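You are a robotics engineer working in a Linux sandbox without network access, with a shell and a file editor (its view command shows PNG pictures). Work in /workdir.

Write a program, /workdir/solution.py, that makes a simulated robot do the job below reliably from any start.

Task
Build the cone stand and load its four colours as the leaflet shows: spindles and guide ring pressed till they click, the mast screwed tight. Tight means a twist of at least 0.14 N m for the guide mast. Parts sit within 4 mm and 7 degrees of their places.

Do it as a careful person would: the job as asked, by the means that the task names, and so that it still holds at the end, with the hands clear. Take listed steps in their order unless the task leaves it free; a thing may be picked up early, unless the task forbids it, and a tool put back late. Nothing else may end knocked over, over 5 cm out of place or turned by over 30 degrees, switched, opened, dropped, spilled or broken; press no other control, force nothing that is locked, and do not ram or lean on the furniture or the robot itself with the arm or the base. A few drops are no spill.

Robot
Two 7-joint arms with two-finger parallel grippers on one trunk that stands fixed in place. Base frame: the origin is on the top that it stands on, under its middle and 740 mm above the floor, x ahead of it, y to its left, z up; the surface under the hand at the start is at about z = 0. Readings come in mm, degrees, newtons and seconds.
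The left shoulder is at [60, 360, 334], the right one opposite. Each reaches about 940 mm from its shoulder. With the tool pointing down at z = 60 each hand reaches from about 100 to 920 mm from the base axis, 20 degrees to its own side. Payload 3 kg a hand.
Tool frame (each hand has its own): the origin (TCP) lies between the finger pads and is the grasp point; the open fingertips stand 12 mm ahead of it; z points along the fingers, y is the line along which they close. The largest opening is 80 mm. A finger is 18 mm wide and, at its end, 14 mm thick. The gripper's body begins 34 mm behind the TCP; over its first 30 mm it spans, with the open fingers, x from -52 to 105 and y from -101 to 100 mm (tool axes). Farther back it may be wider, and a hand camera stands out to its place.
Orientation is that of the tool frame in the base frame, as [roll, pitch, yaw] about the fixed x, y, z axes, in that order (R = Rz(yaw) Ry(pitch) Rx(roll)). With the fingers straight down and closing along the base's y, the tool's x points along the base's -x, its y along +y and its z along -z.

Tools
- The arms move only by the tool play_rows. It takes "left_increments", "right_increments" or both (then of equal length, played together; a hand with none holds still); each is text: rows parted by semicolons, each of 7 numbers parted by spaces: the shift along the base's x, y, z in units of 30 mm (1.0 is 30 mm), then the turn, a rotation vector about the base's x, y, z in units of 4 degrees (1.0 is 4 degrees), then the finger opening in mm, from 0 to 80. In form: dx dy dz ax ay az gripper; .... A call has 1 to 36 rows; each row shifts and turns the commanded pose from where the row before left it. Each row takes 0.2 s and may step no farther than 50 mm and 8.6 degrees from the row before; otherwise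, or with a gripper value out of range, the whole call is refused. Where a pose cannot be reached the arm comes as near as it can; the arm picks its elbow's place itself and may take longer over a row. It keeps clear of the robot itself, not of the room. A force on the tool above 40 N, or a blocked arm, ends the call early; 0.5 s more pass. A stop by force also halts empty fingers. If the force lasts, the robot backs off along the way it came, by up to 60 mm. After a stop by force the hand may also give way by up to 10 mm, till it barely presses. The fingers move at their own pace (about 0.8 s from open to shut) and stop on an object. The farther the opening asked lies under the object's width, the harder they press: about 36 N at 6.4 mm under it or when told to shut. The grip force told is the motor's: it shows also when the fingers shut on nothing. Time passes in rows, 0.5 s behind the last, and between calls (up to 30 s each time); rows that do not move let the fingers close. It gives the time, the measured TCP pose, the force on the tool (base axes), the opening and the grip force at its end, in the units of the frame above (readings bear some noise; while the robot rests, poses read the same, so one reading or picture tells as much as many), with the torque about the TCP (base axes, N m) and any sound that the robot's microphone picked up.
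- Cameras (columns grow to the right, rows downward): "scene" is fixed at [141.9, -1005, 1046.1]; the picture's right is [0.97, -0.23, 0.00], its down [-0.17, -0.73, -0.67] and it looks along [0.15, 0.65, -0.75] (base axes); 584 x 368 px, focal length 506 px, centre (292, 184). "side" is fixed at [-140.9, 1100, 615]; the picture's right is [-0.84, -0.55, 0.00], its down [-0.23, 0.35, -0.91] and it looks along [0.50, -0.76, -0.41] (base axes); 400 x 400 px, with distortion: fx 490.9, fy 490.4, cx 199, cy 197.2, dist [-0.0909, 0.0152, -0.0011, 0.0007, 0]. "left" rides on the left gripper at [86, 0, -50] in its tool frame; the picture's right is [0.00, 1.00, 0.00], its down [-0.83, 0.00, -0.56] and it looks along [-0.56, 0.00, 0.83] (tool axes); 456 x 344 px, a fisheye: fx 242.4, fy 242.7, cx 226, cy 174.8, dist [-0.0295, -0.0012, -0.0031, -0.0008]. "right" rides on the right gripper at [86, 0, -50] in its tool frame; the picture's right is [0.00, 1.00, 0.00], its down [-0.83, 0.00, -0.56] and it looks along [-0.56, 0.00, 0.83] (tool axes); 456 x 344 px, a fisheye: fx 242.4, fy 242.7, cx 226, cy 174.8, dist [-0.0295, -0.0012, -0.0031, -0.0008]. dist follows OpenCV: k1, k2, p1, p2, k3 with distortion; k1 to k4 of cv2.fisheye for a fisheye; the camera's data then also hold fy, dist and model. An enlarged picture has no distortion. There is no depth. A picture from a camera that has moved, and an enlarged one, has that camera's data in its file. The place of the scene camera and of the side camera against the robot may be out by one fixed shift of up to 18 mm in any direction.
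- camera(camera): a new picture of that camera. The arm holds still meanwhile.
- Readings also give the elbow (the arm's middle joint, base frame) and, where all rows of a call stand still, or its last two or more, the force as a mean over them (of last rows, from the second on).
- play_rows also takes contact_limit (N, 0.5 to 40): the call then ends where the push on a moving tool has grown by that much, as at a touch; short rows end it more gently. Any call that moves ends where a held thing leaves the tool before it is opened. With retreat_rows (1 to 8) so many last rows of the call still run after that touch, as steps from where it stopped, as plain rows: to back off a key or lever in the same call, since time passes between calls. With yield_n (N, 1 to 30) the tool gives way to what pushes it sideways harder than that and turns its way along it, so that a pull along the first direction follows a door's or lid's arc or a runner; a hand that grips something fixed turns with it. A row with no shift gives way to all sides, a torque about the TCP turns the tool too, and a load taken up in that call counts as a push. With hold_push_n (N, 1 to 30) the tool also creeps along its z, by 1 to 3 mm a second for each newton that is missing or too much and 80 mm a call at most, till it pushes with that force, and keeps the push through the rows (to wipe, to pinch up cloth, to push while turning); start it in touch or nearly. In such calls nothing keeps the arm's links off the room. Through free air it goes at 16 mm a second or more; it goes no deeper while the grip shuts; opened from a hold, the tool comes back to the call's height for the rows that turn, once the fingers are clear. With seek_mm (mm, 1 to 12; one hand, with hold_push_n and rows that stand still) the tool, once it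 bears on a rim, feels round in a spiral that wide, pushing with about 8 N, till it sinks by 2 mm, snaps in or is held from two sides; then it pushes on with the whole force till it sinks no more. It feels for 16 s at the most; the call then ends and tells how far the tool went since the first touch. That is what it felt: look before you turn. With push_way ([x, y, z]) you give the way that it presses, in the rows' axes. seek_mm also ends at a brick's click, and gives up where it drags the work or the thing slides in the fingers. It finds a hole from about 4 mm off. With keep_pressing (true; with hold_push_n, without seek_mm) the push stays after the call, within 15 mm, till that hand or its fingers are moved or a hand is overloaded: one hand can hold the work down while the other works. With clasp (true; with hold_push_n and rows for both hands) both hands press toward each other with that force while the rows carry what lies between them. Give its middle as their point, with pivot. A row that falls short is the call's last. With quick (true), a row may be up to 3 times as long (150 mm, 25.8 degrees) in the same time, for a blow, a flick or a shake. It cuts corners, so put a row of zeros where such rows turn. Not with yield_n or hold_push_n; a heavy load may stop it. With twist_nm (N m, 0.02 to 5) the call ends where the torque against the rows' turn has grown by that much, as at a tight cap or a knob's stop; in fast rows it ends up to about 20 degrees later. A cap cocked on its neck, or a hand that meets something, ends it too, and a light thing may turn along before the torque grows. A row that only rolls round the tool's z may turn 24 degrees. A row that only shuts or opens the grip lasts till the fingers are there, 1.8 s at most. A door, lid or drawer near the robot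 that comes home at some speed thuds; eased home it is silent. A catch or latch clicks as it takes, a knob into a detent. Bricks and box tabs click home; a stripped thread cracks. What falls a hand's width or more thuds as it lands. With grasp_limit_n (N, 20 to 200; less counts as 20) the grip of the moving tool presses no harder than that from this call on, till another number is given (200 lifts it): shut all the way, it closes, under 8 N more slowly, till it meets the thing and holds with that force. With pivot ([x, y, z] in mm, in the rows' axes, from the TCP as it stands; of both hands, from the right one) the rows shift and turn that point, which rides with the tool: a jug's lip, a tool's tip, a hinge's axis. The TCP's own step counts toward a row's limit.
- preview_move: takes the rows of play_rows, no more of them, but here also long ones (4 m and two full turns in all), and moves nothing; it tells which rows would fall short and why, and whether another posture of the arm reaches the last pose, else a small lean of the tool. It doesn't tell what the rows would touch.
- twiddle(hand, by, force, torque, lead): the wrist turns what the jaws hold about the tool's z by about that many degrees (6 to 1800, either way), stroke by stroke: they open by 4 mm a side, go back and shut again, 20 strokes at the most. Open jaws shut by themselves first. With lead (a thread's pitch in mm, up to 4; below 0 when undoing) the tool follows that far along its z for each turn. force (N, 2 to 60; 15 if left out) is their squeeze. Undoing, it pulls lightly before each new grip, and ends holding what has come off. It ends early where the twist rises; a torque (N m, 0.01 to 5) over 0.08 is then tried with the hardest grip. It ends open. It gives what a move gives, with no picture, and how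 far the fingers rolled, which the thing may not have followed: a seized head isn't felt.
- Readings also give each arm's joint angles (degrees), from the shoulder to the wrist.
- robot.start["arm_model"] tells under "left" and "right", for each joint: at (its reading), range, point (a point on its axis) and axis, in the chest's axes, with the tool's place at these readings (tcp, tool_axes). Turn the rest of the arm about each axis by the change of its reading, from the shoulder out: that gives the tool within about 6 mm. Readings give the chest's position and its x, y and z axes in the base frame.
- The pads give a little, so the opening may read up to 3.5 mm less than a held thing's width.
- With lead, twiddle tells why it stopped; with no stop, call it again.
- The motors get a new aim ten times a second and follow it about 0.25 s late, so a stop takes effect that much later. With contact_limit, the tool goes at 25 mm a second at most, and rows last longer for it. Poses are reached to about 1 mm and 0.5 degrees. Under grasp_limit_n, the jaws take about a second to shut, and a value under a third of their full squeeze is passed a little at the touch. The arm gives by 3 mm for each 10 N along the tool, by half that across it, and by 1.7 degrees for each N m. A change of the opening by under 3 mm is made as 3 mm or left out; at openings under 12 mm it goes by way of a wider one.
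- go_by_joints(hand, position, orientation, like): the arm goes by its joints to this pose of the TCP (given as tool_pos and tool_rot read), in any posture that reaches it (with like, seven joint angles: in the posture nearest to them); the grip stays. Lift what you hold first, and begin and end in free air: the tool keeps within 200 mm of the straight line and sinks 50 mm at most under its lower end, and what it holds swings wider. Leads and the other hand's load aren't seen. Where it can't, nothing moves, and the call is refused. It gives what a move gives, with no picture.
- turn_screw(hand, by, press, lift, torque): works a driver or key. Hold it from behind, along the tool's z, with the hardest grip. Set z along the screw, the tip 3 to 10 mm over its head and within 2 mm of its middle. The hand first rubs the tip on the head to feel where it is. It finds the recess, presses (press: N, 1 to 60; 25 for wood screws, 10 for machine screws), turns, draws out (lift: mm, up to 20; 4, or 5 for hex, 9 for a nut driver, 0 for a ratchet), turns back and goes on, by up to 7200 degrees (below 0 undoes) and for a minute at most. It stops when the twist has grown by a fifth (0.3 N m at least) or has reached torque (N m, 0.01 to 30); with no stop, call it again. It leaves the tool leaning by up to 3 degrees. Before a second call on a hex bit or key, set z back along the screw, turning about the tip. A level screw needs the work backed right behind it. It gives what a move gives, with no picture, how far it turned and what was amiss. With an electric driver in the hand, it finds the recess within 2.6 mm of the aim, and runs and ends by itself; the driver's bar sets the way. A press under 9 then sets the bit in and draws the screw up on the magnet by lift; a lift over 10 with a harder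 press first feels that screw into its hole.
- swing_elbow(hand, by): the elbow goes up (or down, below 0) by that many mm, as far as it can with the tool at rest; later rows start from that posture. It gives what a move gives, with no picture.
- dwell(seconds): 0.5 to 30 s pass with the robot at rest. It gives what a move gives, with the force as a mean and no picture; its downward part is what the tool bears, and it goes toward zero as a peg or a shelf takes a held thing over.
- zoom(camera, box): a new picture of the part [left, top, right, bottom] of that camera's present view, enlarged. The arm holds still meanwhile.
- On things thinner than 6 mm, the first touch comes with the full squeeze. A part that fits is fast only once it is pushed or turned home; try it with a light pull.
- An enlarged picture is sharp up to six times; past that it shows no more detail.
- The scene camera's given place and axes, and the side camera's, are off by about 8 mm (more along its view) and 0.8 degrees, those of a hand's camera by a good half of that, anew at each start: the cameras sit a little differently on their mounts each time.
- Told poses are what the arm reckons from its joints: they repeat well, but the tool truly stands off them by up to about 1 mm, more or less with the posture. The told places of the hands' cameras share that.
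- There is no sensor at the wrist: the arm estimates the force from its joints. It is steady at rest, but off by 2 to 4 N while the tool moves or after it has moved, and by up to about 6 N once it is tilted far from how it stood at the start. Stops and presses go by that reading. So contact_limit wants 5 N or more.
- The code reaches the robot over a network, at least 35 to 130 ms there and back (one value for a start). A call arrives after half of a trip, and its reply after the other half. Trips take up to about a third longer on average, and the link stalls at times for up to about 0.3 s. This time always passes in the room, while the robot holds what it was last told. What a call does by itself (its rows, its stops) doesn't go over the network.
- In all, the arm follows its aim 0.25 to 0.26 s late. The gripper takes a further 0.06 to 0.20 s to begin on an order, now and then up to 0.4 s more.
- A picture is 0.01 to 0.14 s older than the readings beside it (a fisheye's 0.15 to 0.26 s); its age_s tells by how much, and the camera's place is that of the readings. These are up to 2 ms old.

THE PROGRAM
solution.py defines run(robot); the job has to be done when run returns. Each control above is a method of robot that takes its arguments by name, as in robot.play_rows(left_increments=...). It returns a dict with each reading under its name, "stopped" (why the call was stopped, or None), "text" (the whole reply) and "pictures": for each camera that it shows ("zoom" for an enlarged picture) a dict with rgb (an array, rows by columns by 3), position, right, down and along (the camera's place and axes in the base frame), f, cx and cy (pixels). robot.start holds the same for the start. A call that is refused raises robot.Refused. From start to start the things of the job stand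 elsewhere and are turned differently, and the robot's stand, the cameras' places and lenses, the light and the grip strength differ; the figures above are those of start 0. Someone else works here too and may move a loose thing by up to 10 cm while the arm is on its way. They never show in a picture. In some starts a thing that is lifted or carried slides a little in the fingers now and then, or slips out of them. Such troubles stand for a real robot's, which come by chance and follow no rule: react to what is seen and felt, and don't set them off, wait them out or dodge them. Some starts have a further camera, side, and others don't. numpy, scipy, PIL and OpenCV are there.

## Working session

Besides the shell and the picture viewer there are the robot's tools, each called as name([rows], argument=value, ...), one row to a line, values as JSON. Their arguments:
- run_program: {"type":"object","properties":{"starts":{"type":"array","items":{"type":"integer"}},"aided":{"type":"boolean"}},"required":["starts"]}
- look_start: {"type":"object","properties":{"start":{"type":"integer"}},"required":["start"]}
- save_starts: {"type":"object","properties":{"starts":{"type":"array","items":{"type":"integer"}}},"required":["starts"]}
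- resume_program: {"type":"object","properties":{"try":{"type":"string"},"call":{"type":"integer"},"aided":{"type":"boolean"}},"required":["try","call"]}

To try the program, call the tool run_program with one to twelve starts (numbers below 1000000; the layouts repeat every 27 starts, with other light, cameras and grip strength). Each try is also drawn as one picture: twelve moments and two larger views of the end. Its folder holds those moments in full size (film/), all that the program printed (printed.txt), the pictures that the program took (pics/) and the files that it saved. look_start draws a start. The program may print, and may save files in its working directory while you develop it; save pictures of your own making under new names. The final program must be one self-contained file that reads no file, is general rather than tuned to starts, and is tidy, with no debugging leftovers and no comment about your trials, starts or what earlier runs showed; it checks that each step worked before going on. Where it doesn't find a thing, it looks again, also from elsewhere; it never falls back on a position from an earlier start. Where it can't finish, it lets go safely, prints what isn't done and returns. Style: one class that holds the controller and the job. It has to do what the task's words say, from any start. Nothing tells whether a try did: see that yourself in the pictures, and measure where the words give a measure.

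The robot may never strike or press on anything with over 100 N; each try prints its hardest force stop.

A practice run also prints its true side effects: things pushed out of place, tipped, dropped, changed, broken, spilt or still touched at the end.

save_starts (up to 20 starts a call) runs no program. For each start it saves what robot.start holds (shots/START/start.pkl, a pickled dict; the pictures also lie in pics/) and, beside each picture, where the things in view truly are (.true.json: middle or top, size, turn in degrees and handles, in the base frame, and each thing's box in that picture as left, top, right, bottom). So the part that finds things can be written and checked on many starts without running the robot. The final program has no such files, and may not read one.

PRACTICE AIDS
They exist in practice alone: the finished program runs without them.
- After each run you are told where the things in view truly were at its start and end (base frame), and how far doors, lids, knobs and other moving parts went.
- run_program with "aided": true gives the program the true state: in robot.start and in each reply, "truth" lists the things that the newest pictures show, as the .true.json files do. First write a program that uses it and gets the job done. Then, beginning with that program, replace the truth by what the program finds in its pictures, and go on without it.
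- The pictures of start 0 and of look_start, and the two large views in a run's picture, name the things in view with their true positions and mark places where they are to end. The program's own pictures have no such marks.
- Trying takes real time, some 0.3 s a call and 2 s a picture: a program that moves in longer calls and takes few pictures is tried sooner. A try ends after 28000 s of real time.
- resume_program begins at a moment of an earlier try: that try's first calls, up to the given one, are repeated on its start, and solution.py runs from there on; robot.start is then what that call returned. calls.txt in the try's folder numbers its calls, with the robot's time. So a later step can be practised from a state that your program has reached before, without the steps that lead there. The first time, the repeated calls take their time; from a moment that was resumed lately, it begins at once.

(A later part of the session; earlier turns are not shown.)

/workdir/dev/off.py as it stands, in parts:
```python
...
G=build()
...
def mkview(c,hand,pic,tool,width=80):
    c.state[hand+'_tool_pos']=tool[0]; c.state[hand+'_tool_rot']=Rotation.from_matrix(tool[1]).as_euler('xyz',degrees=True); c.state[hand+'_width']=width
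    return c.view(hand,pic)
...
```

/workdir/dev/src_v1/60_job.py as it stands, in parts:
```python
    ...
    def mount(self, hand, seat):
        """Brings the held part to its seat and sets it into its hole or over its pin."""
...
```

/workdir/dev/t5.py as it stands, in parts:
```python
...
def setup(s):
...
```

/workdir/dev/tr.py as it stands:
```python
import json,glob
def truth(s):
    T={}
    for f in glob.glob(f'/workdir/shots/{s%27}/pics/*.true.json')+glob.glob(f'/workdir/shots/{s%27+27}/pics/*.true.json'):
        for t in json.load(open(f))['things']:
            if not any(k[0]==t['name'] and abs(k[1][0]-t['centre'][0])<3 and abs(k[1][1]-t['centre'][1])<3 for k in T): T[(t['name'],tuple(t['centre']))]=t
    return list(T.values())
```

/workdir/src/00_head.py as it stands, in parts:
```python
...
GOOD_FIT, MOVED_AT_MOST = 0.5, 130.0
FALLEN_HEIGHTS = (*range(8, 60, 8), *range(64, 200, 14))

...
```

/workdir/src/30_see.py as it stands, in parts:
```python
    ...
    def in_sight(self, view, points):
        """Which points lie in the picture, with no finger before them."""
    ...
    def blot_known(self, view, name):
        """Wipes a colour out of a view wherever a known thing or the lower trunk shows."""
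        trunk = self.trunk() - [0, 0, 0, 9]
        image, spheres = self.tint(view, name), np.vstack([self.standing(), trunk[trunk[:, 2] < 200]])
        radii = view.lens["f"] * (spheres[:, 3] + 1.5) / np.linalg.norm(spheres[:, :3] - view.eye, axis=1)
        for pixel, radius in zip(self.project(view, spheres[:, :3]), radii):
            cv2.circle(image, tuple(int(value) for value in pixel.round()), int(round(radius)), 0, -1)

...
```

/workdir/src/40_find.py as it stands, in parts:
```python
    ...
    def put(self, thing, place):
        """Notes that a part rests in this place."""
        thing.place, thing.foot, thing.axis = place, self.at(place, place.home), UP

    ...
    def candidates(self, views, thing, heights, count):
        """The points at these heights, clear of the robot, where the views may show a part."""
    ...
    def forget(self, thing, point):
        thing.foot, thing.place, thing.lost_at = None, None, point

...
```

```bash
cd /workdir; cat dev/cramp.py dev/drop.py dev/pins_only.py dev/hooks.py dev/off.py dev/t53.py; ls runs | tail -20
```

```text
_next = ConeStand.next_part
_TARGETS = [(-70, 121), (15, 119), (-45, 127), (50, 124), (-20, 134), (-60, 119), (0, 122), (-76, 125)]
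def _next2(self):
    pad = _next(self); h = 'left'; base = self.arms[h].foot
    if pad.kind == 'cone': raise self.Stuck('test over')
    if pad.kind != 'pad' or pad.foot is None or hasattr(pad, 'cramped'): return pad
    pad.cramped = True
    n = sum(hasattr(t, 'cramped') for t in self.things) - 1 + 4 * (int(self.robot.start['left_tool_pos'][0]) % 2)
    b, r = _TARGETS[n]; out = self.yawed(b)[:, 0]
    try:
        self.choose_grip = lambda t: (self.grips(h, t, 22, self.scene_for(h, t)) or self.grips(h, t, 42, self.scene_for(h, t)))[0]
        g = self.grasp(pad)
        self.leg(h, self.pose(h) + 45 * g.way, speed=14.0); self.check_hold(h)
        held = self.arms[h].held
        for rr in (200, 185, 170, 215):
            pl = self.new_place('table', (base + rr * out)[:2], 45, 0)
            if self.gap(self.placed('pad', self.at(pl, 0), UP), np.vstack([self.standing(), self.slab_spheres()])) > 5: break
        # carried with the hand leaning, so it is let fall from just over the table
        pose = self.off_ground(np.array([*pl.point, 0, b + 180, max(g.lean, 30.)]), 74)
        self.travel(h, pose + [*(40 * out[:2]), 100, 0, 0]); self.glide(h, self.raised(pose, 3), contact_limit=8)
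        self.arms[h].held = None; self.set_opening(h, 74); self.leg(h, pose + [*(40 * out[:2]), 100, 0, 0], speed=15.)
        pad.foot, pad.axis = self.at(pl, 0), UP
        self.look_closely(h, pad)
        g = SimpleNamespace(heading=self.bearing(base - pad.foot), lean=50, along=4.5, short=9, opening=74)
        pose = self.grip_pose(pad, g); self.leg(h, self.raised(pose, 40)); self.glide(h, pose, contact_limit=10)
        self.set_opening(h, 52.5); self.call('dwell', seconds=0.7)
        self.glide(h, pose + [*(self.unit(base - pad.foot)[:2] * (self.apart(pad.foot, base) - r)), 0, 0, 0], contact_limit=15)
        self.set_opening(h, 74); self.leg(h, self.pose(h) + [*(60 * out[:2]), 100, 0, 0], speed=15.)
        _log('CRAMPED', b, r)
    except (self.Trouble, IndexError) as e:
        print(b, r, 'setup failed', e); self.back_off()
    del self.choose_grip
    if self.arms[h].held is None: self.forget(pad, base + r * out)
    pad.tried = []
    return pad
ConeStand.next_part = _next2


# ---- dev only: lets go of things on purpose in mid-carry, to practise the recovery
_rng = np.random.default_rng(int(_time.time() * 1000) % 100000)
_DROP = {}
_leg = ConeStand.leg
def _leg2(self, hand, goal, swing=False, speed=40.0):
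    arm = self.arms[hand]
    if swing and arm.held is not None and _DROP.get(id(arm.held.thing), 0) < _PLAN.get(arm.held.thing.kind, 0) and _rng.random() < _CHANCE[arm.held.thing.kind]:
        _DROP[id(arm.held.thing)] = _DROP.get(id(arm.held.thing), 0) + 1
        mids = self.between(hand, self.pose(hand), goal, _rng.uniform(0.05, 1, 20), True)
        mid = next((m for m in mids if _GUTTER and not self.ground(m[None, :3])), mids[0])
        _leg(self, hand, mid, True, speed)
        _log('DROP', arm.held.thing.name, self.held_foot(hand))
        self.set_opening(hand, 80); self.call('dwell', seconds=1.0)
        self.lose(hand)
    return _leg(self, hand, goal, swing, speed)
ConeStand.leg = _leg2
_PLAN = dict(mast=1, spindle=1, pad=1, cone=1, ring=1); _CHANCE = dict(mast=0.6, spindle=0.5, pad=0.3, cone=0.4, ring=0.6)
_persist = ConeStand.persist
def _persist2(self, step, *a, **k):
    try:
        return _persist(self, step, *a, **k)
    except ConeStand.Stuck as e:
        if step.__name__ == 'g' and a and hasattr(a[0], 'kind'):
            _log('GAVE UP', a[0].name, e); raise
        raise
ConeStand.persist = _persist2
_GUTTER = False

# ---- dev only: stop after the pins
_PLAN = dict(mast=1, spindle=1); _CHANCE = dict(mast=1.0, spindle=0.6)
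_adv = ConeStand.advance
def _adv2(self, thing):
    if thing.kind == 'pad': raise ConeStand.Stuck('pins done')
    return _adv(self, thing)
ConeStand.advance = _adv2


# ======== development hooks ========
import pickle as _pk, traceback as _tb, time as _time, copy as _copy
np.set_printoptions(precision=1, suppress=True, linewidth=200)
_CALLS = []; _LOG = []; _VIEWS = []; _N = [0]; _FITS = []
def _log(*a):
    _LOG.append('%3d ' % _N[0] + ' '.join(str(x) for x in a))
_call = ConeStand.call
def _call2(self, name, **k):
    _N[0] += 1
    r = _call(self, name, **k)
    t = r['text']
    extra = [l for l in t.split('\n') if any(w in l for w in ('heard', 'stopped', 'out of reach', 'went since', 'rolled', 'fall'))]
    h = k.get('hand') or ('left' if 'left_increments' in k else 'right')
    S = self.state
    _CALLS.append("%d %s %s t=%.1f %s F%s w%.1f g%.1f %s" % (_N[0], name, h, S["t"], np.array(S[h + "_tool_pos"]), S[h + "_contact_force"], S[h + "_width"], S[h + "_grasp_force"], {a: b for a, b in k.items() if "incr" not in a and a not in ("hand", "like")}))
    if extra or name == 'twiddle':
        _log('  !', name, h, 't=%.0f' % r['t'], np.array(r[h + '_tool_pos']), 'F', r[h + '_contact_force'], 'T', r[h + '_wrist_torque'], 'w', r[h + '_width'], r[h + '_grasp_force'], ' | '.join(extra)[:330])
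    return r
ConeStand.call = _call2
_look = ConeStand.look
def _look2(self, hand, point=None, radius=None):
    v = _look(self, hand, point, radius)
    held = self.arms[hand].held
    _VIEWS.append(dict(n=_N[0], hand=hand, pic=v.lens, tool=v.tool, width=v.opening, truth=self.state.get('truth'), tag=_tb.extract_stack()[-2].name,
                       joints={h: self.joints(h) for h in HANDS}, facing={h: self.arms[h].facing for h in HANDS},
                       snap=_copy.deepcopy(dict(things=self.things, slabs=self.slabs, held=held,
                                               err=self.arms[hand].camera_error, white=self.arms[hand].white, exposure=self.arms[hand].exposure))))
    return v
ConeStand.look = _look2
_TN = {'mast': 'guide mast', 'spindle': 'cone spindle', 'pad': 'felt pad', 'cone': 'embroidery cone', 'ring': 'guide ring'}
def _true(self, thing, foot, axis):
    T = [t for t in (self.state.get('truth') or []) if _TN[thing.kind] in t['name']]
    if not T or foot is None: return ''
    mid = self.middle(thing.kind, foot, axis)
    t = min(T, key=lambda t: np.linalg.norm(mid - t['centre']))
    return 'true-est %s tilt %s/%.0f' % (t['centre'] - mid, t['tilt'], self.tilt(axis))
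def _wrap(name, after=None):
    f = getattr(ConeStand, name)
    def g(self, *a, **k):
        try:
            r = f(self, *a, **k)
        except (ConeStand.Trouble, ConeStand.Stuck) as e:
            if not getattr(e, 'seen', 0): e.seen = 1; _log('TROUBLE', name, e, '' if not _FITS else 'fit %.2f' % _FITS[-1][2])
            raise
        if after: after(self, r, *a, **k)
        return r
    setattr(ConeStand, name, g)
_wrap('fit_part', lambda s, r, *a, **k: _FITS.append(r))
_wrap('survey', lambda s, r: _log('survey', s.slabs['plate'], s.slabs['block'], s.slabs['sheet'], s.colour_plan, [t.name for t in s.things if t.foot is None]))
_wrap('calibrate', lambda s, r, h: _log('cal', h, s.arms[h].camera_error, s.slabs['plate']))
_wrap('choose_grip', lambda s, r, t: _log('NO GRIP', t.name, t.foot) if r is None else _log('GRIP', t.name, t.foot, '' if t.axis[2] == 1 else np.round(t.axis, 2).tolist(), r.hand, '%.0f %.0f %.0f c%.0f' % (r.heading, r.lean, r.along, r.cost), 't=%.0f' % s.state['t']))
_wrap('choose_placing', lambda s, r, *a, **k: _log('  NOWHERE') if r is None else _log('  to', r[0].slab, np.array(r[0].point), r[0].tilt, r[2][3:]))
_wrap('look_closely', lambda s, r, h, t: _log('  close', t.foot, '%.2f' % _FITS[-1][2], _true(s, t, t.foot, t.axis)))
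_wrap('grasp', lambda s, r, t, *a, **k: _log('  picked', s.state[r.hand + '_width'], s.state[r.hand + '_grasp_force']))
_wrap('press_home', lambda s, r, h, *a, **k: _log('  pressed', s.held_foot(h)))
_wrap('touch_off', lambda s, r, h, *a, **k: _log('  touched off', s.arms[h].held.foot))
_wrap('set_down', lambda s, r, h, *a, **k: _log('  set down', s.held_foot(h)))
_wrap('sight_pin', lambda s, r, h, p: _log('  pin hole', r - s.at(p, p.entry), 'tip %.2f' % _FITS[-1][2], s.arms[h].held.foot))
def _gl(s, r, h, goal, *a, **k):
    d = s.pose(h) - goal; d[3] = s.wrap(d[3])
    if np.abs(d).max() > 2 and not r['stopped']: _log('  off pose', h, d, s.state[h + '_contact_force'], s.joints(h))
_wrap('glide', _gl)
_wrap('review', lambda s, r: _log('review', s.slabs['block'], s.things[0].foot))
_wrap('choose_push', lambda s, r, t: _log('  PUSH', t.name, s.middle(t.kind, t.foot, t.axis), r and (r.hand, r.pose, r.stroke[:2], r.opening)))
_wrap('push_free')
_wrap('advance'); _wrap('lose'); _wrap('present'); _wrap('persist')
_wrap('search', lambda s, r, t: _log('  FOUND', t.name, 'mid', s.middle(t.kind, t.foot, t.axis), np.round(t.axis, 2).tolist(), t.place and t.place.slab, '%.2f' % _FITS[-1][2], _true(s, t, t.foot, t.axis)))
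_wrap('move_slab', lambda s, r, n, p: _log('  slab', n, p) if s.colour_plan else None)
_wrap('find_standing', lambda s, r, v, ts: _log('  refound', r, [(t.name[0], t.foot) for t in ts]) if ts and s.things[0].goal else None)
def _nh(s, r, h):
    held = s.arms[h].held
    _log('  hold', held.thing.kind, held.foot, '%.1f' % np.degrees(np.arctan2(held.axis[0], -held.axis[2])), '%.2f' % _FITS[-1][2], _true(s, held.thing, *s.carried(held, *s.measured(h))), 'w', s.state[h + '_width'], s.state[h + '_grasp_force'])
_wrap('check_hold', _nh)
_wrap('check_seat', lambda s, r, h, t: _log('  seat fit', _FITS[-1][0] - t.foot, '%.2f' % _FITS[-1][2], _true(s, t, t.foot, t.axis)))
def run(robot):
    c = ConeStand(robot); t0 = _time.process_time(); t1 = _time.time()
    try:
        c.run()
    except Exception:
        _log(_tb.format_exc()); print(_tb.format_exc()[-200:])
    _log('cpu', _time.process_time() - t0, 'real', _time.time() - t1, 't', c.state['t'])
    open('log.txt', 'w').write('\n'.join(_LOG) + '\n')
    open("all.txt", "w").write("\n".join(_CALLS))
    _pk.dump(dict(views=_VIEWS, start={k: v for k, v in robot.start.items()}), open('data.pkl', 'wb'))
import sys,pickle,glob,numpy as np,cv2,time
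from types import SimpleNamespace
from scipy.spatial.transform import Rotation
def build():
    src=''.join(open(f).read() for f in sorted(glob.glob('/workdir/src/*.py')))
    G={'__name__':'sol'}; exec(compile(src,'sol','exec'),G); return G
G=build()
def make(start):
    class Refused(Exception): pass
    return G['ConeStand'](SimpleNamespace(start=start,Refused=Refused))
def mkview(c,hand,pic,tool,width=80):
    c.state[hand+'_tool_pos']=tool[0]; c.state[hand+'_tool_rot']=Rotation.from_matrix(tool[1]).as_euler('xyz',degrees=True); c.state[hand+'_width']=width
    return c.view(hand,pic)
def draw(c,v,edges,k=1.0,im=None,col=(0,255,0)):
    if im is None:
        im=cv2.resize(np.ascontiguousarray(v.lens['rgb'][:,:,::-1]),None,fx=k,fy=k,interpolation=cv2.INTER_CUBIC); im=(255*(im/255.)**0.65).astype(np.uint8)
    for u in c.project(v,edges[:,:3]):
        if np.abs(u).max()<2000: cv2.circle(im,tuple(((u+.5)*k*16-8).astype(int)),12,col,-1,cv2.LINE_AA,4)
    return im
def grid(ims,cols,out):
    H=max(i.shape[0] for i in ims); W=max(i.shape[1] for i in ims)
    ims=[cv2.copyMakeBorder(i,0,H-i.shape[0],0,W-i.shape[1],0) for i in ims]
    while len(ims)%cols: ims.append(ims[0]*0)
    cv2.imwrite(out,np.vstack([np.hstack(ims[r:r+cols]) for r in range(0,len(ims),cols)]))
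UP=np.array([0,0,1.])
def loadrun(r):
    r=sorted(glob.glob('/workdir/runs/%s*'%r))[0]
    d=pickle.load(open(r+'/data.pkl','rb')); return d
def upgrade(c,s):
    """old snapshots -> new API"""
    slabs={'table':np.zeros(3),'plate':s['plate'],'block':s['block'],'sheet':s['sheet']}; c.slabs=slabs
    for i,t in enumerate(s['things']):
        P=G['PARTS'][t.kind]; t.tried=[]; t.lost_at=None
        t.goal=c.new_place('plate',tuple(map(float,t.seat)) if t.seat is not None else (G['CORNERS'][(i-1)%4] if t.kind not in('mast','ring') else (0.,0.)),P['entry'],P['home'])
        t.place=t.goal if t.seat is not None else (c.slot(t.kind,(float(t.slot),0.)) if t.slot is not None else None)
    s['slabs']=slabs
def restore(d,e,c=None):
    import copy
    c=c or make(d['start']); s=copy.deepcopy(e['snap']); h=e['hand']
    if 'slabs' not in s: upgrade(c,s)
    c.things,c.slabs=s['things'],s['slabs']
    for a in c.arms.values(): a.held=None
    for k,j in e.get('joints',{}).items(): c.state[k+'_joint angles']=j; c.arms[k].facing=e['facing'][k]
    c.arms[h].held=s['held']; c.arms[h].camera_error=s['err']; c.arms[h].white=s['white']; c.arms[h].exposure=s.get('exposure',1.0)
    return c,mkview(c,h,e['pic'],e['tool'],e['width'])
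def at(d,n): return [e for e in d['views'] if e['n']==n][0]
np.set_printoptions(precision=2,suppress=True,linewidth=160)
from t5 import *
import itertools
c=setup(177)
for t in c.things[:5]: c.put(t,t.goal)
th=c.things[5]; base=c.arms['left'].foot; c.arms['right'].facing=0.
for b,D in eval(sys.argv[1]):
    th.foot=base+c.yawed(b)@[D,0,0]; th.pushed_at=[]; t0=time.time(); out=[]
    for k in range(4):
        g=c.choose_grip(th)
        if g: out.append('GRIP %s %d'%(g.hand,g.lean)); break
        p=c.choose_push(th)
        if p is None: out.append('none(%d)'%len(list(c.freeing_shifts(th)))); break
        out.append('%s o%d h%d l%d %s'%(p.hand,p.opening,c.wrap(p.pose[3]-b-180),p.pose[4],p.stroke[:2])); th.foot=th.foot+p.stroke[:3]*(1-3/np.linalg.norm(p.stroke))
    print(b,D,' | '.join(out),'%.0fs'%(time.time()-t0),flush=True)
049_start146
049_start150
049_start157
049_start163
049_start164
050_start167
050_start168
050_start169
050_start170
050_start171
050_start172
050_start173
050_start174
050_start175
050_start176
050_start177
050_start178
052_start177
053_start177
054_start177
```

```bash
cd /workdir; cat dev/t5.py; cat src/30_see.py
```

```text
from off import *
from tr import truth
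np.set_printoptions(precision=0,suppress=True,linewidth=160)
def setup(s):
    st=pickle.load(open(f'/workdir/shots/{s}/start.pkl','rb')); c=make(st); U=truth(s)
    g=lambda n:[t for t in U if n in t['name']]
    b=g('base')[0]; c.slabs['plate']=np.array([*b['centre'][:2],b['yaw']+90.])
    if g('leaflet'):
        l=g('leaflet')[0]; a=l['yaw']+90; c.slabs['sheet']=np.array([*(l['centre'][:2]-96*c.yawed(a)[:2,0]),a])
    pins=g('mast')+g('cone spindle')
    p=pins[0]; a=p['yaw']+90
    if not g('mast'): return None
    c.slabs['block']=np.array([*(p['centre'][:2]-100*c.yawed(a)[:2,0]),a])
    for th,sl in zip(c.things[:5],(100,50,0,-50,-100)): c.put(th,c.slot(th.kind,(float(sl),0.)))
    for th,t in zip(c.things[5:9],g('pad')): th.foot=np.array([*t['centre'][:2],0.])
    for th in c.things[9:]:
        t=g(th.tint+' embroidery' if th.kind=='cone' else 'guide ring')
        if t: th.foot=np.array([*t[0]['centre'][:2],0.])
    c.colour_plan=list(G['COLOURS']); c.assign_seats()
    return c
def dest(c,g):
    h=g.hand; th=g.held.thing
    sc=c.surroundings(h,[th],c.parked_angles(c.other(h),th.foot))
    return next(c.placings(h,g.held,th.foot,sc))
if __name__=='__main__':
  for s in map(int,sys.argv[1:]):
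    c=setup(s)
    if c is None: continue
    c.arms['left'].facing=0.; out=[]; t0=time.time()
    for th in c.things:
        if th.foot is None: out.append('?'); continue
        try:
            g=c.choose_grip(th); h=g.hand; d=dest(c,g)
            out.append('%s%s%d%s'%(th.kind[0],h[0].upper(),g.lean,'' if d[1] is th.goal else '>'+d[1].slab)+(' %s c%.0f'%(th.foot[:2],g.cost) if th.kind=='ring' else ''))
            c.arms[h].facing=None; o=c.other(h); c.arms[o].facing=c.parked_angles(o,th.foot)[0]
        except c.Trouble as e: out.append('FAIL %s %s'%(th.kind,th.foot))
        c.put(th,th.goal)
    print(s,' '.join(out),round(time.time()-t0),flush=True)
    # ------------------------------------------------------------------ pictures

    def look(self, hand, point=None, radius=None):
        """A view from a hand's camera: all that it sees, or enlarged round a point."""
        if not self.settled:
            self.call("dwell", seconds=0.7)
        if point is None:
            return self.view(hand, self.call("camera", camera=hand)["pictures"][hand])
        arm, (place, turn) = self.arms[hand], self.measured(hand)
        whole = SimpleNamespace(lens=arm.lens, eye=place + turn @ arm.mount[0], axes=turn @ arm.mount[1])
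        half = max(38.0, arm.lens["f"] * np.arctan(radius / np.linalg.norm(point - whole.eye)))
        size = np.array(arm.lens["rgb"].shape[1::-1])
        half = min(half, size.min() / 2)
        middle = np.clip(self.project(whole, point), half, size - half)
        box = [int(value) for value in (*(middle - half), *(middle + half))]
        return self.view(hand, self.call("zoom", camera=hand, box=box)["pictures"]["zoom"])

    def view(self, hand, picture):
        arm, rgb = self.arms[hand], picture["rgb"].astype(np.float32)
        if arm.white is None:
            pixels = rgb[20:220, 80:-80].reshape(-1, 3)
            arm.white = np.median(pixels[pixels.sum(1) > np.median(pixels.sum(1))], axis=0)
        colour = cv2.GaussianBlur(rgb, (0, 0), 0.8) / arm.white
        if picture.get("model") == "fisheye":
            arm.exposure = np.clip(np.percentile(colour[10:250, 50:-50].min(2), 82), 0.7, 1.5)
        view = SimpleNamespace(hand=hand, lens=picture, tool=self.measured(hand), opening=self.state[hand + "_width"],
                               hsv=cv2.cvtColor(colour / np.float32(arm.exposure), cv2.COLOR_RGB2HSV),
                               tone=np.log(rgb + 15), slopes={}, tints={})
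        view.eye, view.axes = self.camera_place(view, arm.camera_error)
        return view

    @staticmethod
    def camera_place(view, error):
        """The camera's place and axes, put right by its error (shift, turn) in the tool frame."""
        lens, turn = view.lens, view.tool[1]
        axes = np.array([lens["right"], lens["down"], lens["along"]]).T
        return (np.array(lens["position"]) + turn @ error[:3],
                Rotation.from_rotvec(turn @ error[3:], degrees=True).as_matrix() @ axes)

    @staticmethod
    def project(view, points):
        lens, local = view.lens, (points - view.eye) @ view.axes
        if lens.get("model") == "fisheye":
            aside = np.maximum(np.linalg.norm(local[..., :2], axis=-1), 1e-9)
            angle = np.minimum(np.arctan2(aside, local[..., 2]), 1.5)
            scale = angle * np.polyval([*lens["dist"][::-1], 1], angle ** 2) / aside
        else:
            scale = 1 / np.maximum(local[..., 2], 1e-3)
        return local[..., :2] * scale[..., None] * [lens["f"], lens.get("fy", lens["f"])] + [lens["cx"], lens["cy"]]

    @staticmethod
    def sample(image, pixels):
        parts = np.array_split(np.clip(pixels, -1e4, 1e4).astype(np.float32), len(pixels) // 30000 + 1)
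        return np.concatenate([cv2.remap(image, part[..., 0], part[..., 1], cv2.INTER_LINEAR) for part in parts])

    def tint(self, view, name):
        """How well each pixel has this colour, from 0 to 1."""
        if name not in view.tints:
            middle, slack, saturations, brightnesses = TINTS[name]
            hue, saturation, brightness = cv2.split(view.hsv)
            view.tints[name] = np.float32(np.interp(np.abs(self.wrap(hue - middle)), (slack / 2, slack), (1, 0))
                                          * np.interp(saturation, saturations, (0, 1, 1, 0))
                                          * np.interp(brightness, brightnesses, (0, 1, 1, 0)))
        return view.tints[name]

    def tint_at(self, view, name, points):
        """The mean of a colour over those of the points that are in sight."""
        values = self.sample(self.tint(view, name), self.project(view, points)[None])[0]
        seen = self.in_sight(view, points)
        return float(values[seen].mean()) if seen.any() else 0.0

    def in_sight(self, view, points):
        """Which points lie in the picture, with no finger before them."""
        pixels, (place, turn) = self.project(view, points), view.tool
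        seen = np.all((pixels > 3) & (pixels < np.array(view.tone.shape[1::-1]) - 4), axis=-1)
        eye = (view.eye - place) @ turn
        rays = (points - view.eye) @ turn
        rays = np.where(np.abs(rays) < 1e-9, 1e-9, rays)
        for low, high in self.hand_boxes(view.opening)[[0, -4, -3, -2, -1]]:
            first, second = (low - eye) / rays, (high - eye) / rays
            enters, leaves = np.minimum(first, second).max(-1), np.maximum(first, second).min(-1)
            seen &= ~((enters < leaves) & (enters > 0) & (enters < 1))
        return seen

    def shown(self, view, edges, without=()):
        """Those edge points that are in sight, with no known thing before them."""
        spheres, held = self.standing(without), self.arms[view.hand].held
        if held is not None and not self.among(held.thing, without):
            spheres = np.vstack([spheres, self.placed(held.thing.kind, *self.carried(held, *view.tool))])
        rays, offsets = edges[:, :3] - view.eye, spheres[:, :3] - view.eye
        lengths = (rays ** 2).sum(1)[:, None]
        share = rays @ offsets.T / lengths
        hidden = ((offsets ** 2).sum(1) - share ** 2 * lengths < spheres[:, 3] ** 2) & (share > 0) & (share < 0.98)
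        return edges[self.in_sight(view, edges[:, :3]) & ~hidden.any(1)]

    def blot_known(self, view, name):
        """Wipes a colour out of a view wherever a known thing or the lower trunk shows."""
        trunk = self.trunk() - [0, 0, 0, 9]
        image, spheres = self.tint(view, name), np.vstack([self.standing(), trunk[trunk[:, 2] < 200]])
        radii = view.lens["f"] * (spheres[:, 3] + 1.5) / np.linalg.norm(spheres[:, :3] - view.eye, axis=1)
        for pixel, radius in zip(self.project(view, spheres[:, :3]), radii):
            cv2.circle(image, tuple(int(value) for value in pixel.round()), int(round(radius)), 0, -1)

    def spots(self, views, tint, heights, half, yaws=(0,), count=4):
        """The best places (x, y, yaw, z) for a level patch of a colour that all the views show.

        The patch is a disc of this radius, or a rectangle of these half sides.
        """
        step = 2.0
        reach = int(np.linalg.norm(half) / step + 8)
        patch = step * (np.indices((2 * reach + 1, 2 * reach + 1)).transpose(1, 2, 0) - reach)
        kernels = []
        for yaw in yaws:
            outside = (np.linalg.norm(patch, axis=-1) - half if np.isscalar(half)
                       else (np.abs(patch @ self.yawed(yaw)[:2, :2]) - half).max(-1))
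            inner, band = outside <= 0, (outside > 3) & (outside < 14)
            kernels.append(inner / inner.sum() - 0.8 * band / band.sum())
        xs, ys = np.meshgrid(*(np.arange(low, high, step) for low, high in TABLE), indexing="ij")
        best, where = np.zeros(xs.shape, np.float32), np.zeros((*xs.shape, 2))
        for height in heights:
            level, chart = np.dstack([xs, ys, np.full(xs.shape, height)]), np.ones(xs.shape, np.float32)
            for view in views:
                chart = np.minimum(chart, self.sample(self.tint(view, tint), self.project(view, level)))
            for view in views:
                chart[chart > 0] *= self.in_sight(view, level[chart > 0])
            for yaw, kernel in zip(yaws, kernels):
                score = cv2.filter2D(chart, -1, kernel)
                where[score > best] = yaw, height
                best = np.maximum(best, score)
        found = []
        while len(found) < count and best.max() > 0.08:
            i, j = np.unravel_index(best.argmax(), best.shape)
            found.append(np.array([xs[i, j], ys[i, j], *where[i, j]]))
            cv2.circle(best, (int(j), int(i)), int(max(1.4 * np.min(half), 20) / step), 0, -1)
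        return found

    def rim_spots(self, views, heights, count):
        """The best places (x, y, yaw, z) for the rims of a level pad, whose grey alone is too like a shadow."""
        rims = np.vstack([self.circle(np.zeros(3), radius, points) for radius, points in ((28, 22), (9, 8))])
        points = np.stack(np.meshgrid(*(np.arange(low, high, 4.0) for low, high in TABLE), heights), -1).reshape(-1, 3)
        for view in views:
            points = points[np.linalg.norm((points - view.eye)[:, :2], axis=1) < 1.5 * (view.eye - points)[:, 2]]
            points = points[self.in_sight(view, points)]
            if len(points):
                face = self.project(view, points[:, None] + 0.65 * rims[:22:4, :3])
                points = points[self.sample(self.tint(view, "felt"), face).mean(1) > 0.35]
        scores = np.ones(len(points))
        for view in views if len(points) else ():
            blur = 1.8 * view.lens["f"] / view.eye[2]
            scores *= self.edge_strength(view, points[:, None] + rims[:, :3], rims[:, 3:], blur).mean(1)
        found = []
        while len(found) < count and scores.max(initial=0) > 0.2 ** len(views):
            best = points[scores.argmax()]
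            found.append(np.array([*best[:2], 0, best[2]]))
            scores[np.linalg.norm((points - best)[:, :2], axis=1) < 25] = 0
        return found

    # ------------------------------------------------------------------ fitting edges

    def edge_strength(self, view, points, directions, blur):
        """How clearly the picture has an edge along each direction at each point, from 0 to 1."""
        blur = round(1.2 * 1.4 ** max(0, round(np.log(blur / 1.2) / np.log(1.4))), 2)
        if blur not in view.slopes:
            soft = cv2.GaussianBlur(view.tone, (0, 0), blur) * (0.31 * np.hypot(blur, 1.0))
            view.slopes[blur] = cv2.Sobel(soft, -1, 1, 0), cv2.Sobel(soft, -1, 0, 1)
        pixels = self.project(view, points)
        along = self.unit(self.project(view, points + 0.1 * directions) - pixels)
        across_x, across_y = (self.sample(slope, pixels) for slope in view.slopes[blur])
        cos, sin = along[..., :1], along[..., 1:]
        strength = np.maximum(np.linalg.norm(across_y * cos - across_x * sin, axis=-1)
                              - np.linalg.norm(across_x * cos + across_y * sin, axis=-1), 0)
        return strength / (strength + 0.1)

    def match(self, sights, pivot, freedoms, reluctance=0.0):
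        """Moves model edges onto the pictures'. Each sight is a view with its edges (point, direction).

        Each freedom is the largest shift and turn about the pivot that is tried, as six numbers. With reluctance,
        a larger move has to fit the better. Returns the shift, the turn and how well the edges fit, from 0 to 1.
        """
        sights = [(view, edges) for view, edges in sights if len(edges) >= 8]
        if not sights:
            return np.zeros(3), np.eye(3), 0.0
        freedoms, size = np.array(freedoms, float), len(freedoms)

        def moved(edges, amounts):
            twists = amounts @ freedoms
            turns = Rotation.from_rotvec(twists[:, 3:], degrees=True).as_matrix().transpose(0, 2, 1)
            return pivot + twists[:, None, :3] + (edges[:, :3] - pivot) @ turns, edges[:, 3:] @ turns

        def scores(amounts, blur):
            strengths = np.hstack([self.edge_strength(view, *moved(edges, amounts), blur) for view, edges in sights])
            return strengths.mean(1) - reluctance * (amounts ** 2).sum(1)

        def sways(view, edges):
            pixels = self.project(view, edges[:, :3])
            across = self.unit(self.project(view, edges[:, :3] + 0.1 * edges[:, 3:]) - pixels)[:, ::-1] * [1, -1]
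            return ((self.project(view, moved(edges, 0.01 * np.eye(size))[0]) - pixels) * across).sum(-1) * 100

        sway = np.hstack([sways(*sight) for sight in sights])
        spans = np.maximum(np.sqrt((sway ** 2).mean(1)), 1.0)
        coarse = 1.2
        while np.prod(2 * np.ceil(spans / coarse) + 1) > 3400:
            coarse *= 1.05
        grid = np.array(list(itertools.product(*(np.linspace(-1, 1, 2 * int(np.ceil(span / coarse)) + 1)
                                                 for span in spans))))
        values, vectors = np.linalg.eigh(sway @ sway.T / sway.shape[1])
        around = np.array([one for one in itertools.product((0, -1, 1), repeat=size) if np.count_nonzero(one) < 3])
        around = around @ (vectors / np.sqrt(values + 4)).T
        ranking, best = scores(grid, 0.9 * coarse), (-1.0, None)
        for _ in range(4):
            amounts, step = grid[ranking.argmax()], coarse / 1.5
            ranking[np.abs((grid - amounts) * spans).max(1) < 2.5 * coarse] = -1
            while step > 0.12:
                trials = np.clip(amounts + step * around, -1, 1)
                results = scores(trials, max(1.2, step))
                amounts = trials[results.argmax()]
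                step *= 0.5 if results.argmax() == 0 else 0.93
            best = max(best, (results.max(), amounts), key=lambda entry: entry[0])
        twist = best[1] @ freedoms
        return twist[:3], Rotation.from_rotvec(twist[3:], degrees=True).as_matrix(), float(best[0])

    @staticmethod
    def level_freedoms(shift, turn=0.0, lift=0.0):
        rows = [[shift, 0, 0, 0, 0, 0], [0, shift, 0, 0, 0, 0], [0, 0, lift, 0, 0, 0], [0, 0, 0, 0, 0, turn]]
        return [row for row in rows if any(row)]

    def line(self, start, end, count):
        """Edge points (point, direction) on a line."""
        start, end = np.asarray(start, float), np.asarray(end, float)
        shares = (np.arange(count)[:, None] + 0.5) / count
        return np.c_[start + shares * (end - start), np.tile(self.unit(end - start), (count, 1))]

    @staticmethod
    def circle(middle, radius, count):
        """Edge points on a level circle."""
        angles = 2 * np.pi * np.arange(count) / count
        cos, sin, zero = np.cos(angles), np.sin(angles), np.zeros(count)
        return np.c_[middle + radius * np.c_[cos, sin, zero], -sin, cos, zero]

    def slab_edges(self, name, slab, eye=None):
        """The top edges and the empty holes of the plate or the block, and its lower edges that face an eye."""
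        shape = SLABS[name]
        edges = [self.circle(self.on(slab, hole, shape["top"]), HOLE_RADIUS, 16) for hole in self.empty_holes(name)]
        corners = np.array([[1, 1], [-1, 1], [-1, -1], [1, -1]]) * shape["half"]
        for first, second in zip(corners, np.roll(corners, -1, axis=0)):
            count = int(np.linalg.norm(second - first) / 8)
            middle = self.on(slab, (first + second) / 2, 0)
            faces_eye = eye is not None and (eye - middle)[:2] @ (middle - slab)[:2] > 0
            edges += [self.line(self.on(slab, first, z), self.on(slab, second, z), count)
                      for z in ((shape["top"], 0) if faces_eye else (shape["top"],))]
        return np.vstack(edges)

    @staticmethod
    def radius(kind, height):
        radii, heights = np.array(PARTS[kind]["outline"], float).T
        return np.interp(height, heights, radii, left=0, right=0)

    @staticmethod
    def middle(kind, foot, axis):
        return foot + PARTS[kind]["outline"][-1][1] / 2 * axis

    def part_edges(self, kind, foot, axis, eye):
        """The rims and flanks of a round part that show from the eye."""
        part, frame = PARTS[kind], self.frame_along(axis)
        outline, local = np.array(part["outline"], float), (eye - foot) @ frame
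        edges = [self.circle(z * UP, radius, int(12 + 1.4 * radius)) for radius, z in part["rims"]]
        for (r0, z0), (r1, z1) in zip(outline, outline[1:]):
            share = (r0 + (r1 - r0) * (local[2] - z0) / max(z1 - z0, 1e-9)) / np.linalg.norm(local[:2])
            if z1 - z0 > 4 and abs(share) < 1:
                for angle in np.arctan2(local[1], local[0]) + np.array([1, -1]) * np.arccos(share):
                    out = np.array([np.cos(angle), np.sin(angle), 0])
                    count = int(np.clip((z1 - z0) / 2.5, 2, 20))
                    edges.append(self.line(r0 * out + z0 * UP, r1 * out + z1 * UP, count))
        if kind == "ring":
            wire = self.circle(HOOP_HEIGHT * UP, HOOP_RADIUS, 72)
            aside = np.c_[HOOP_WIRE * self.unit(np.cross(wire[:, 3:], wire[:, :3] - local)), np.zeros((len(wire), 3))]
            edges += [wire + aside, wire - aside]
        edges = np.vstack(edges)
        rays = edges[:, None, :3] + np.geomspace(1, 190, 45)[:, None] * self.unit(local - edges[:, :3])[:, None]
        edges = edges[~np.any(np.linalg.norm(rays[..., :2], axis=2) < self.radius(kind, rays[..., 2]) - 0.25, axis=1)]
        return np.c_[foot + edges[:, :3] @ frame.T, edges[:, 3:] @ frame.T]

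    def fit_part(self, views, thing, foot, axis, freedoms, pivot=None, least_shown=0.4, reluctance=0.0, seen_above=-99):
        """The foot and axis of a part near a guess, and how well its edges fit. A gripped pad is an oval."""
        pivot = foot if pivot is None else pivot
        for scale in (1.0, 0.25):
            sights, count = [], 0
            for view in views:
                edges = self.part_edges(thing.kind, foot, axis, view.eye)
                if thing.kind == "pad" and self.holder(thing):
                    closing, squash = view.tool[1][:, 1], 1 - view.opening / (2 * self.radius("pad", 0))
                    edges[:, :3] -= squash * np.outer((edges[:, :3] - foot) @ closing, closing)
                tops = self.slab_tops(edges[:, :3])
                edges = edges[edges[:, 2] > np.where(tops, np.maximum(tops - 0.5, seen_above), seen_above)]
                sights.append((view, self.shown(view, edges, [thing])))
                count += len(edges)
            shift, turn, score = self.match(sights, pivot, scale * np.array(freedoms, float), reluctance * scale)
            foot, axis, pivot = pivot + shift + turn @ (foot - pivot), turn @ axis, pivot + shift
        return foot, axis, score * min(1.0, sum(len(edges) for _, edges in sights) / max(count, 1) / least_shown)

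    def fit_slab(self, view, name, slab, shift, turn):
        """The place of the plate or the block near a guess, and how well its edges fit."""
        edges = self.slab_edges(name, slab, view.eye)
        shown = self.shown(view, edges)
        moved, turned, score = self.match([(view, shown)], self.on(slab, (0, 0), 0), self.level_freedoms(shift, turn))
        return slab + [*moved[:2], self.bearing(turned[:, 0])], score * min(1.0, len(shown) / len(edges) / 0.25)

    def fit_hole(self, view, middle, shift):
        """The middle of a hole near a guess, and how well its rim fits."""
        rim = self.shown(view, self.circle(middle, HOLE_RADIUS, 32))
        moved, _, score = self.match([(view, rim)], middle, self.level_freedoms(shift))
        return middle + moved, score * min(1.0, len(rim) / 16)
```

```bash
cd /workdir; ls runs/050_start174 runs/050_start174/pics | tail -30; cat runs/050_start174/pics/405*.json; sed -n 395,445p runs/050_start174/calls.txt | cut -c1-220; cat runs/050_start174/printed.txt
```

```text
643_zoom.json
643_zoom.png
648_zoom.json
648_zoom.png
653_zoom.json
653_zoom.png
659_zoom.json
659_zoom.png
664_zoom.json
664_zoom.png
668_right.json
668_right.png
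671_right.json
671_right.png
681_left.json
681_left.png
684_left.json
684_left.png
690_zoom.json
690_zoom.png
695_zoom.json
695_zoom.png
703_zoom.json
703_zoom.png
708_zoom.json
708_zoom.png
713_zoom.json
713_zoom.png
718_zoom.json
718_zoom.png
{"position": [170.0, -56.3, 325.0], "right": [0.9096, 0.4155, -0.001], "down": [0.41, -0.8972, 0.164], "along": [0.0673, -0.1496, -0.9865], "f": 242.4, "cx": 226.0, "cy": 174.8, "fy": 242.7, "dist": [-0.0295, -0.0012, -0.0031, -0.0008], "model": "fisheye", "age_s": 0.198}395 836.6 s play_rows
396 838.0 s go_by_joints
397 839.0 s play_rows
398 840.3 s dwell
399 840.4 s zoom
400 841.5 s play_rows
401 844.4 s play_rows
402 845.8 s go_by_joints
403 847.1 s dwell
404 847.2 s camera
405 849.1 s play_rows
406 850.4 s dwell
407 850.5 s camera
408 859.0 s play_rows
409 860.4 s dwell
410 860.5 s camera
411 862.3 s play_rows
412 863.6 s dwell
413 863.7 s camera
414 870.5 s play_rows
415 871.6 s play_rows
416 872.9 s dwell
417 873.0 s zoom
418 874.1 s play_rows
419 875.9 s play_rows
420 876.9 s play_rows
421 878.2 s dwell
422 878.4 s zoom
423 884.8 s play_rows
424 885.8 s play_rows
425 892.0 s play_rows
426 894.4 s go_by_joints
427 899.0 s go_by_joints
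428 903.6 s go_by_joints
429 908.9 s play_rows
430 911.1 s go_by_joints
431 912.5 s play_rows
432 913.9 s dwell
433 914.0 s camera
434 915.8 s play_rows
435 917.1 s dwell
436 917.2 s camera
437 924.3 s play_rows
438 925.3 s play_rows
439 926.6 s dwell
440 926.7 s zoom
441 927.8 s play_rows
442 929.6 s play_rows
443 930.6 s play_rows
444 932.0 s dwell
445 932.1 s zoom
Trying again: the spindle slipped out of the left hand
Trying again: the spindle slipped out of the left hand
Stopping: the spindle was not found
Not done: spindle, felt pad, felt pad, felt pad, felt pad, red cone, yellow cone, green cone, blue cone, guide ring
```

```bash
cd /workdir; ls runs/050_start174/pics | grep -v zoom | grep png | awk -F_ '$1>385' | tr '\n' ' '; cat > dev/t54.py <<'E'
from t5 import *
import json,glob
from PIL import Image
c=setup(174)
def load(n):
    f=glob.glob('/workdir/runs/050_start174/pics/%03d_*.json'%n)[0]; p=json.load(open(f)); p['rgb']=np.array(Image.open(f[:-4]+'png').convert('RGB'))
    hand=f.split('_')[-1][:-5]; return hand,p
def view(n,hand=None):
    h,p=load(n); h=hand or h; arm=c.arms[h]
    V=np.array([p['right'],p['down'],p['along']]).T
    turn=V@arm.mount[1].T; turn=Rotation.from_matrix(turn).as_matrix(); place=np.array(p['position'])-turn@arm.mount[0]
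    return mkview(c,h,p,(place,turn))
for h in G['HANDS']: c.view(h,c.robot.start['pictures'][h])
c.put(c.things[0],c.things[0].goal)
for t in c.things[1:4]: c.put(t,t.goal)
th=c.things[4]; c.forget(th,np.array([200,0,100.]))
ns=[int(f.split('/')[-1][:3]) for f in sorted(glob.glob('/workdir/runs/050_start174/pics/*.png')) if 'zoom' not in f]
ns=[n for n in ns if n>385]
for a,b in zip(ns,ns[1:]):
    if b-a>4: continue
    vs=[view(a),view(b)]
    if vs[0].hand!=vs[1].hand: continue
    for v in vs: c.blot_known(v,'black')
    sp=c.candidates(vs,th,G['FALLEN_HEIGHTS'],8)
    print(a,b,vs[0].hand,vs[0].eye,vs[1].eye,[bool(c.in_sight(v,np.array([4,104,8.]))) for v in vs],[s for s in sp[:5]],flush=True)
E
cd dev; python t54.py
```

```text
405_left.png 408_left.png 419_right.png 422_right.png 436_right.png 439_right.png 449_right.png 452_right.png 456_right.png 459_right.png 480_left.png 483_left.png 514_right.png 517_right.png 560_left.png 563_left.png 602_left.png 605_left.png 629_right.png 632_right.png 668_right.png 671_right.png 681_left.png 684_left.png 405 408 left [170. -56. 325.] [306.   6. 311.] [False, True] [array([432., 320.,   8.]), array([448., 336.,   8.]), array([468., 356.,   8.]), array([430., 358.,   8.]), array([466., 322.,   8.])]
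419 422 right [302. -92. 312.] [173. -17. 312.] [True, True] [array([  2., 106.,   8.]), array([-12.,  90.,   8.]), array([ 20., 116.,  16.]), array([ 8., 86., 24.]), array([-22.,  72.,  16.])]
436 439 right [255. -40. 312.] [114.  10. 312.] [True, True] [array([  0., 104.,   8.]), array([-14.,  88.,   8.]), array([ 14., 120.,   8.]), array([376.,  94.,  16.]), array([-28.,  72.,   8.])]
449 452 right [407. -60. 326.] [291.  36. 311.] [True, True] [array([ -2., 102.,   8.]), array([18., 98., 24.]), array([-16.,  86.,   8.]), array([ 14., 118.,   8.]), array([ 4., 82., 24.])]
452 456 right [291.  36. 311.] [ 367. -336.  311.] [True, False] []
456 459 right [ 367. -336.  311.] [ 319. -194.  311.] [False, True] [array([314., -82.,   8.]), array([334., -84.,   8.]), array([354., -86.,   8.]), array([294., -78.,   8.]), array([374., -88.,   8.])]
480 483 left [319. 195. 312.] [367. 337. 311.] [False, True] [array([286., 104.,   8.]), array([266., 108.,   8.]), array([306., 102.,   8.]), array([326.,  98.,   8.]), array([370.,  92.,   8.])]
514 517 right [ 258. -479.  312.] [ 289. -333.  312.] [False, False] [array([ 326., -674.,   64.]), array([216., -64.,   8.]), array([236., -66.,   8.]), array([ 328., -622.,  134.]), array([ 310., -632.,   92.])]
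560 563 left [289. 333. 311.] [257. 479. 311.] [False, False] [array([316., 678.,  92.]), array([314., 658.,  92.]), array([338., 678.,  56.]), array([320., 632., 106.]), array([320., 610., 120.])]
602 605 left [475. 237. 294.] [442. 391. 280.] [False, False] [array([694., 120., 106.]), array([678., 134., 120.]), array([710., 106.,  92.]), array([754.,  76.,  40.]), array([652., 136., 148.])]
629 632 right [ 478. -467.  294.] [ 439. -314.  280.] [False, False] [array([ 546., -672.,   56.]), array([ 568., -680.,   32.]), array([ 558., -654.,   64.]), array([ 584., -640.,  106.]), array([ 536., -654.,   64.])]
668 671 right [ 352. -580.  312.] [ 416. -445.  312.] [False, False] [array([ 724., -292.,   78.]), array([ 750., -276.,   64.]), array([ 418., -680.,  134.]), array([ 704., -296.,   78.]), array([ 770., -270.,   64.])]
681 684 left [416. 444. 311.] [351. 580. 310.] [False, False] [array([442., 678.,  92.]), array([416., 676., 148.]), array([340., 100.,   8.]), array([462., 676.,  92.]), array([398., 666., 162.])]
```

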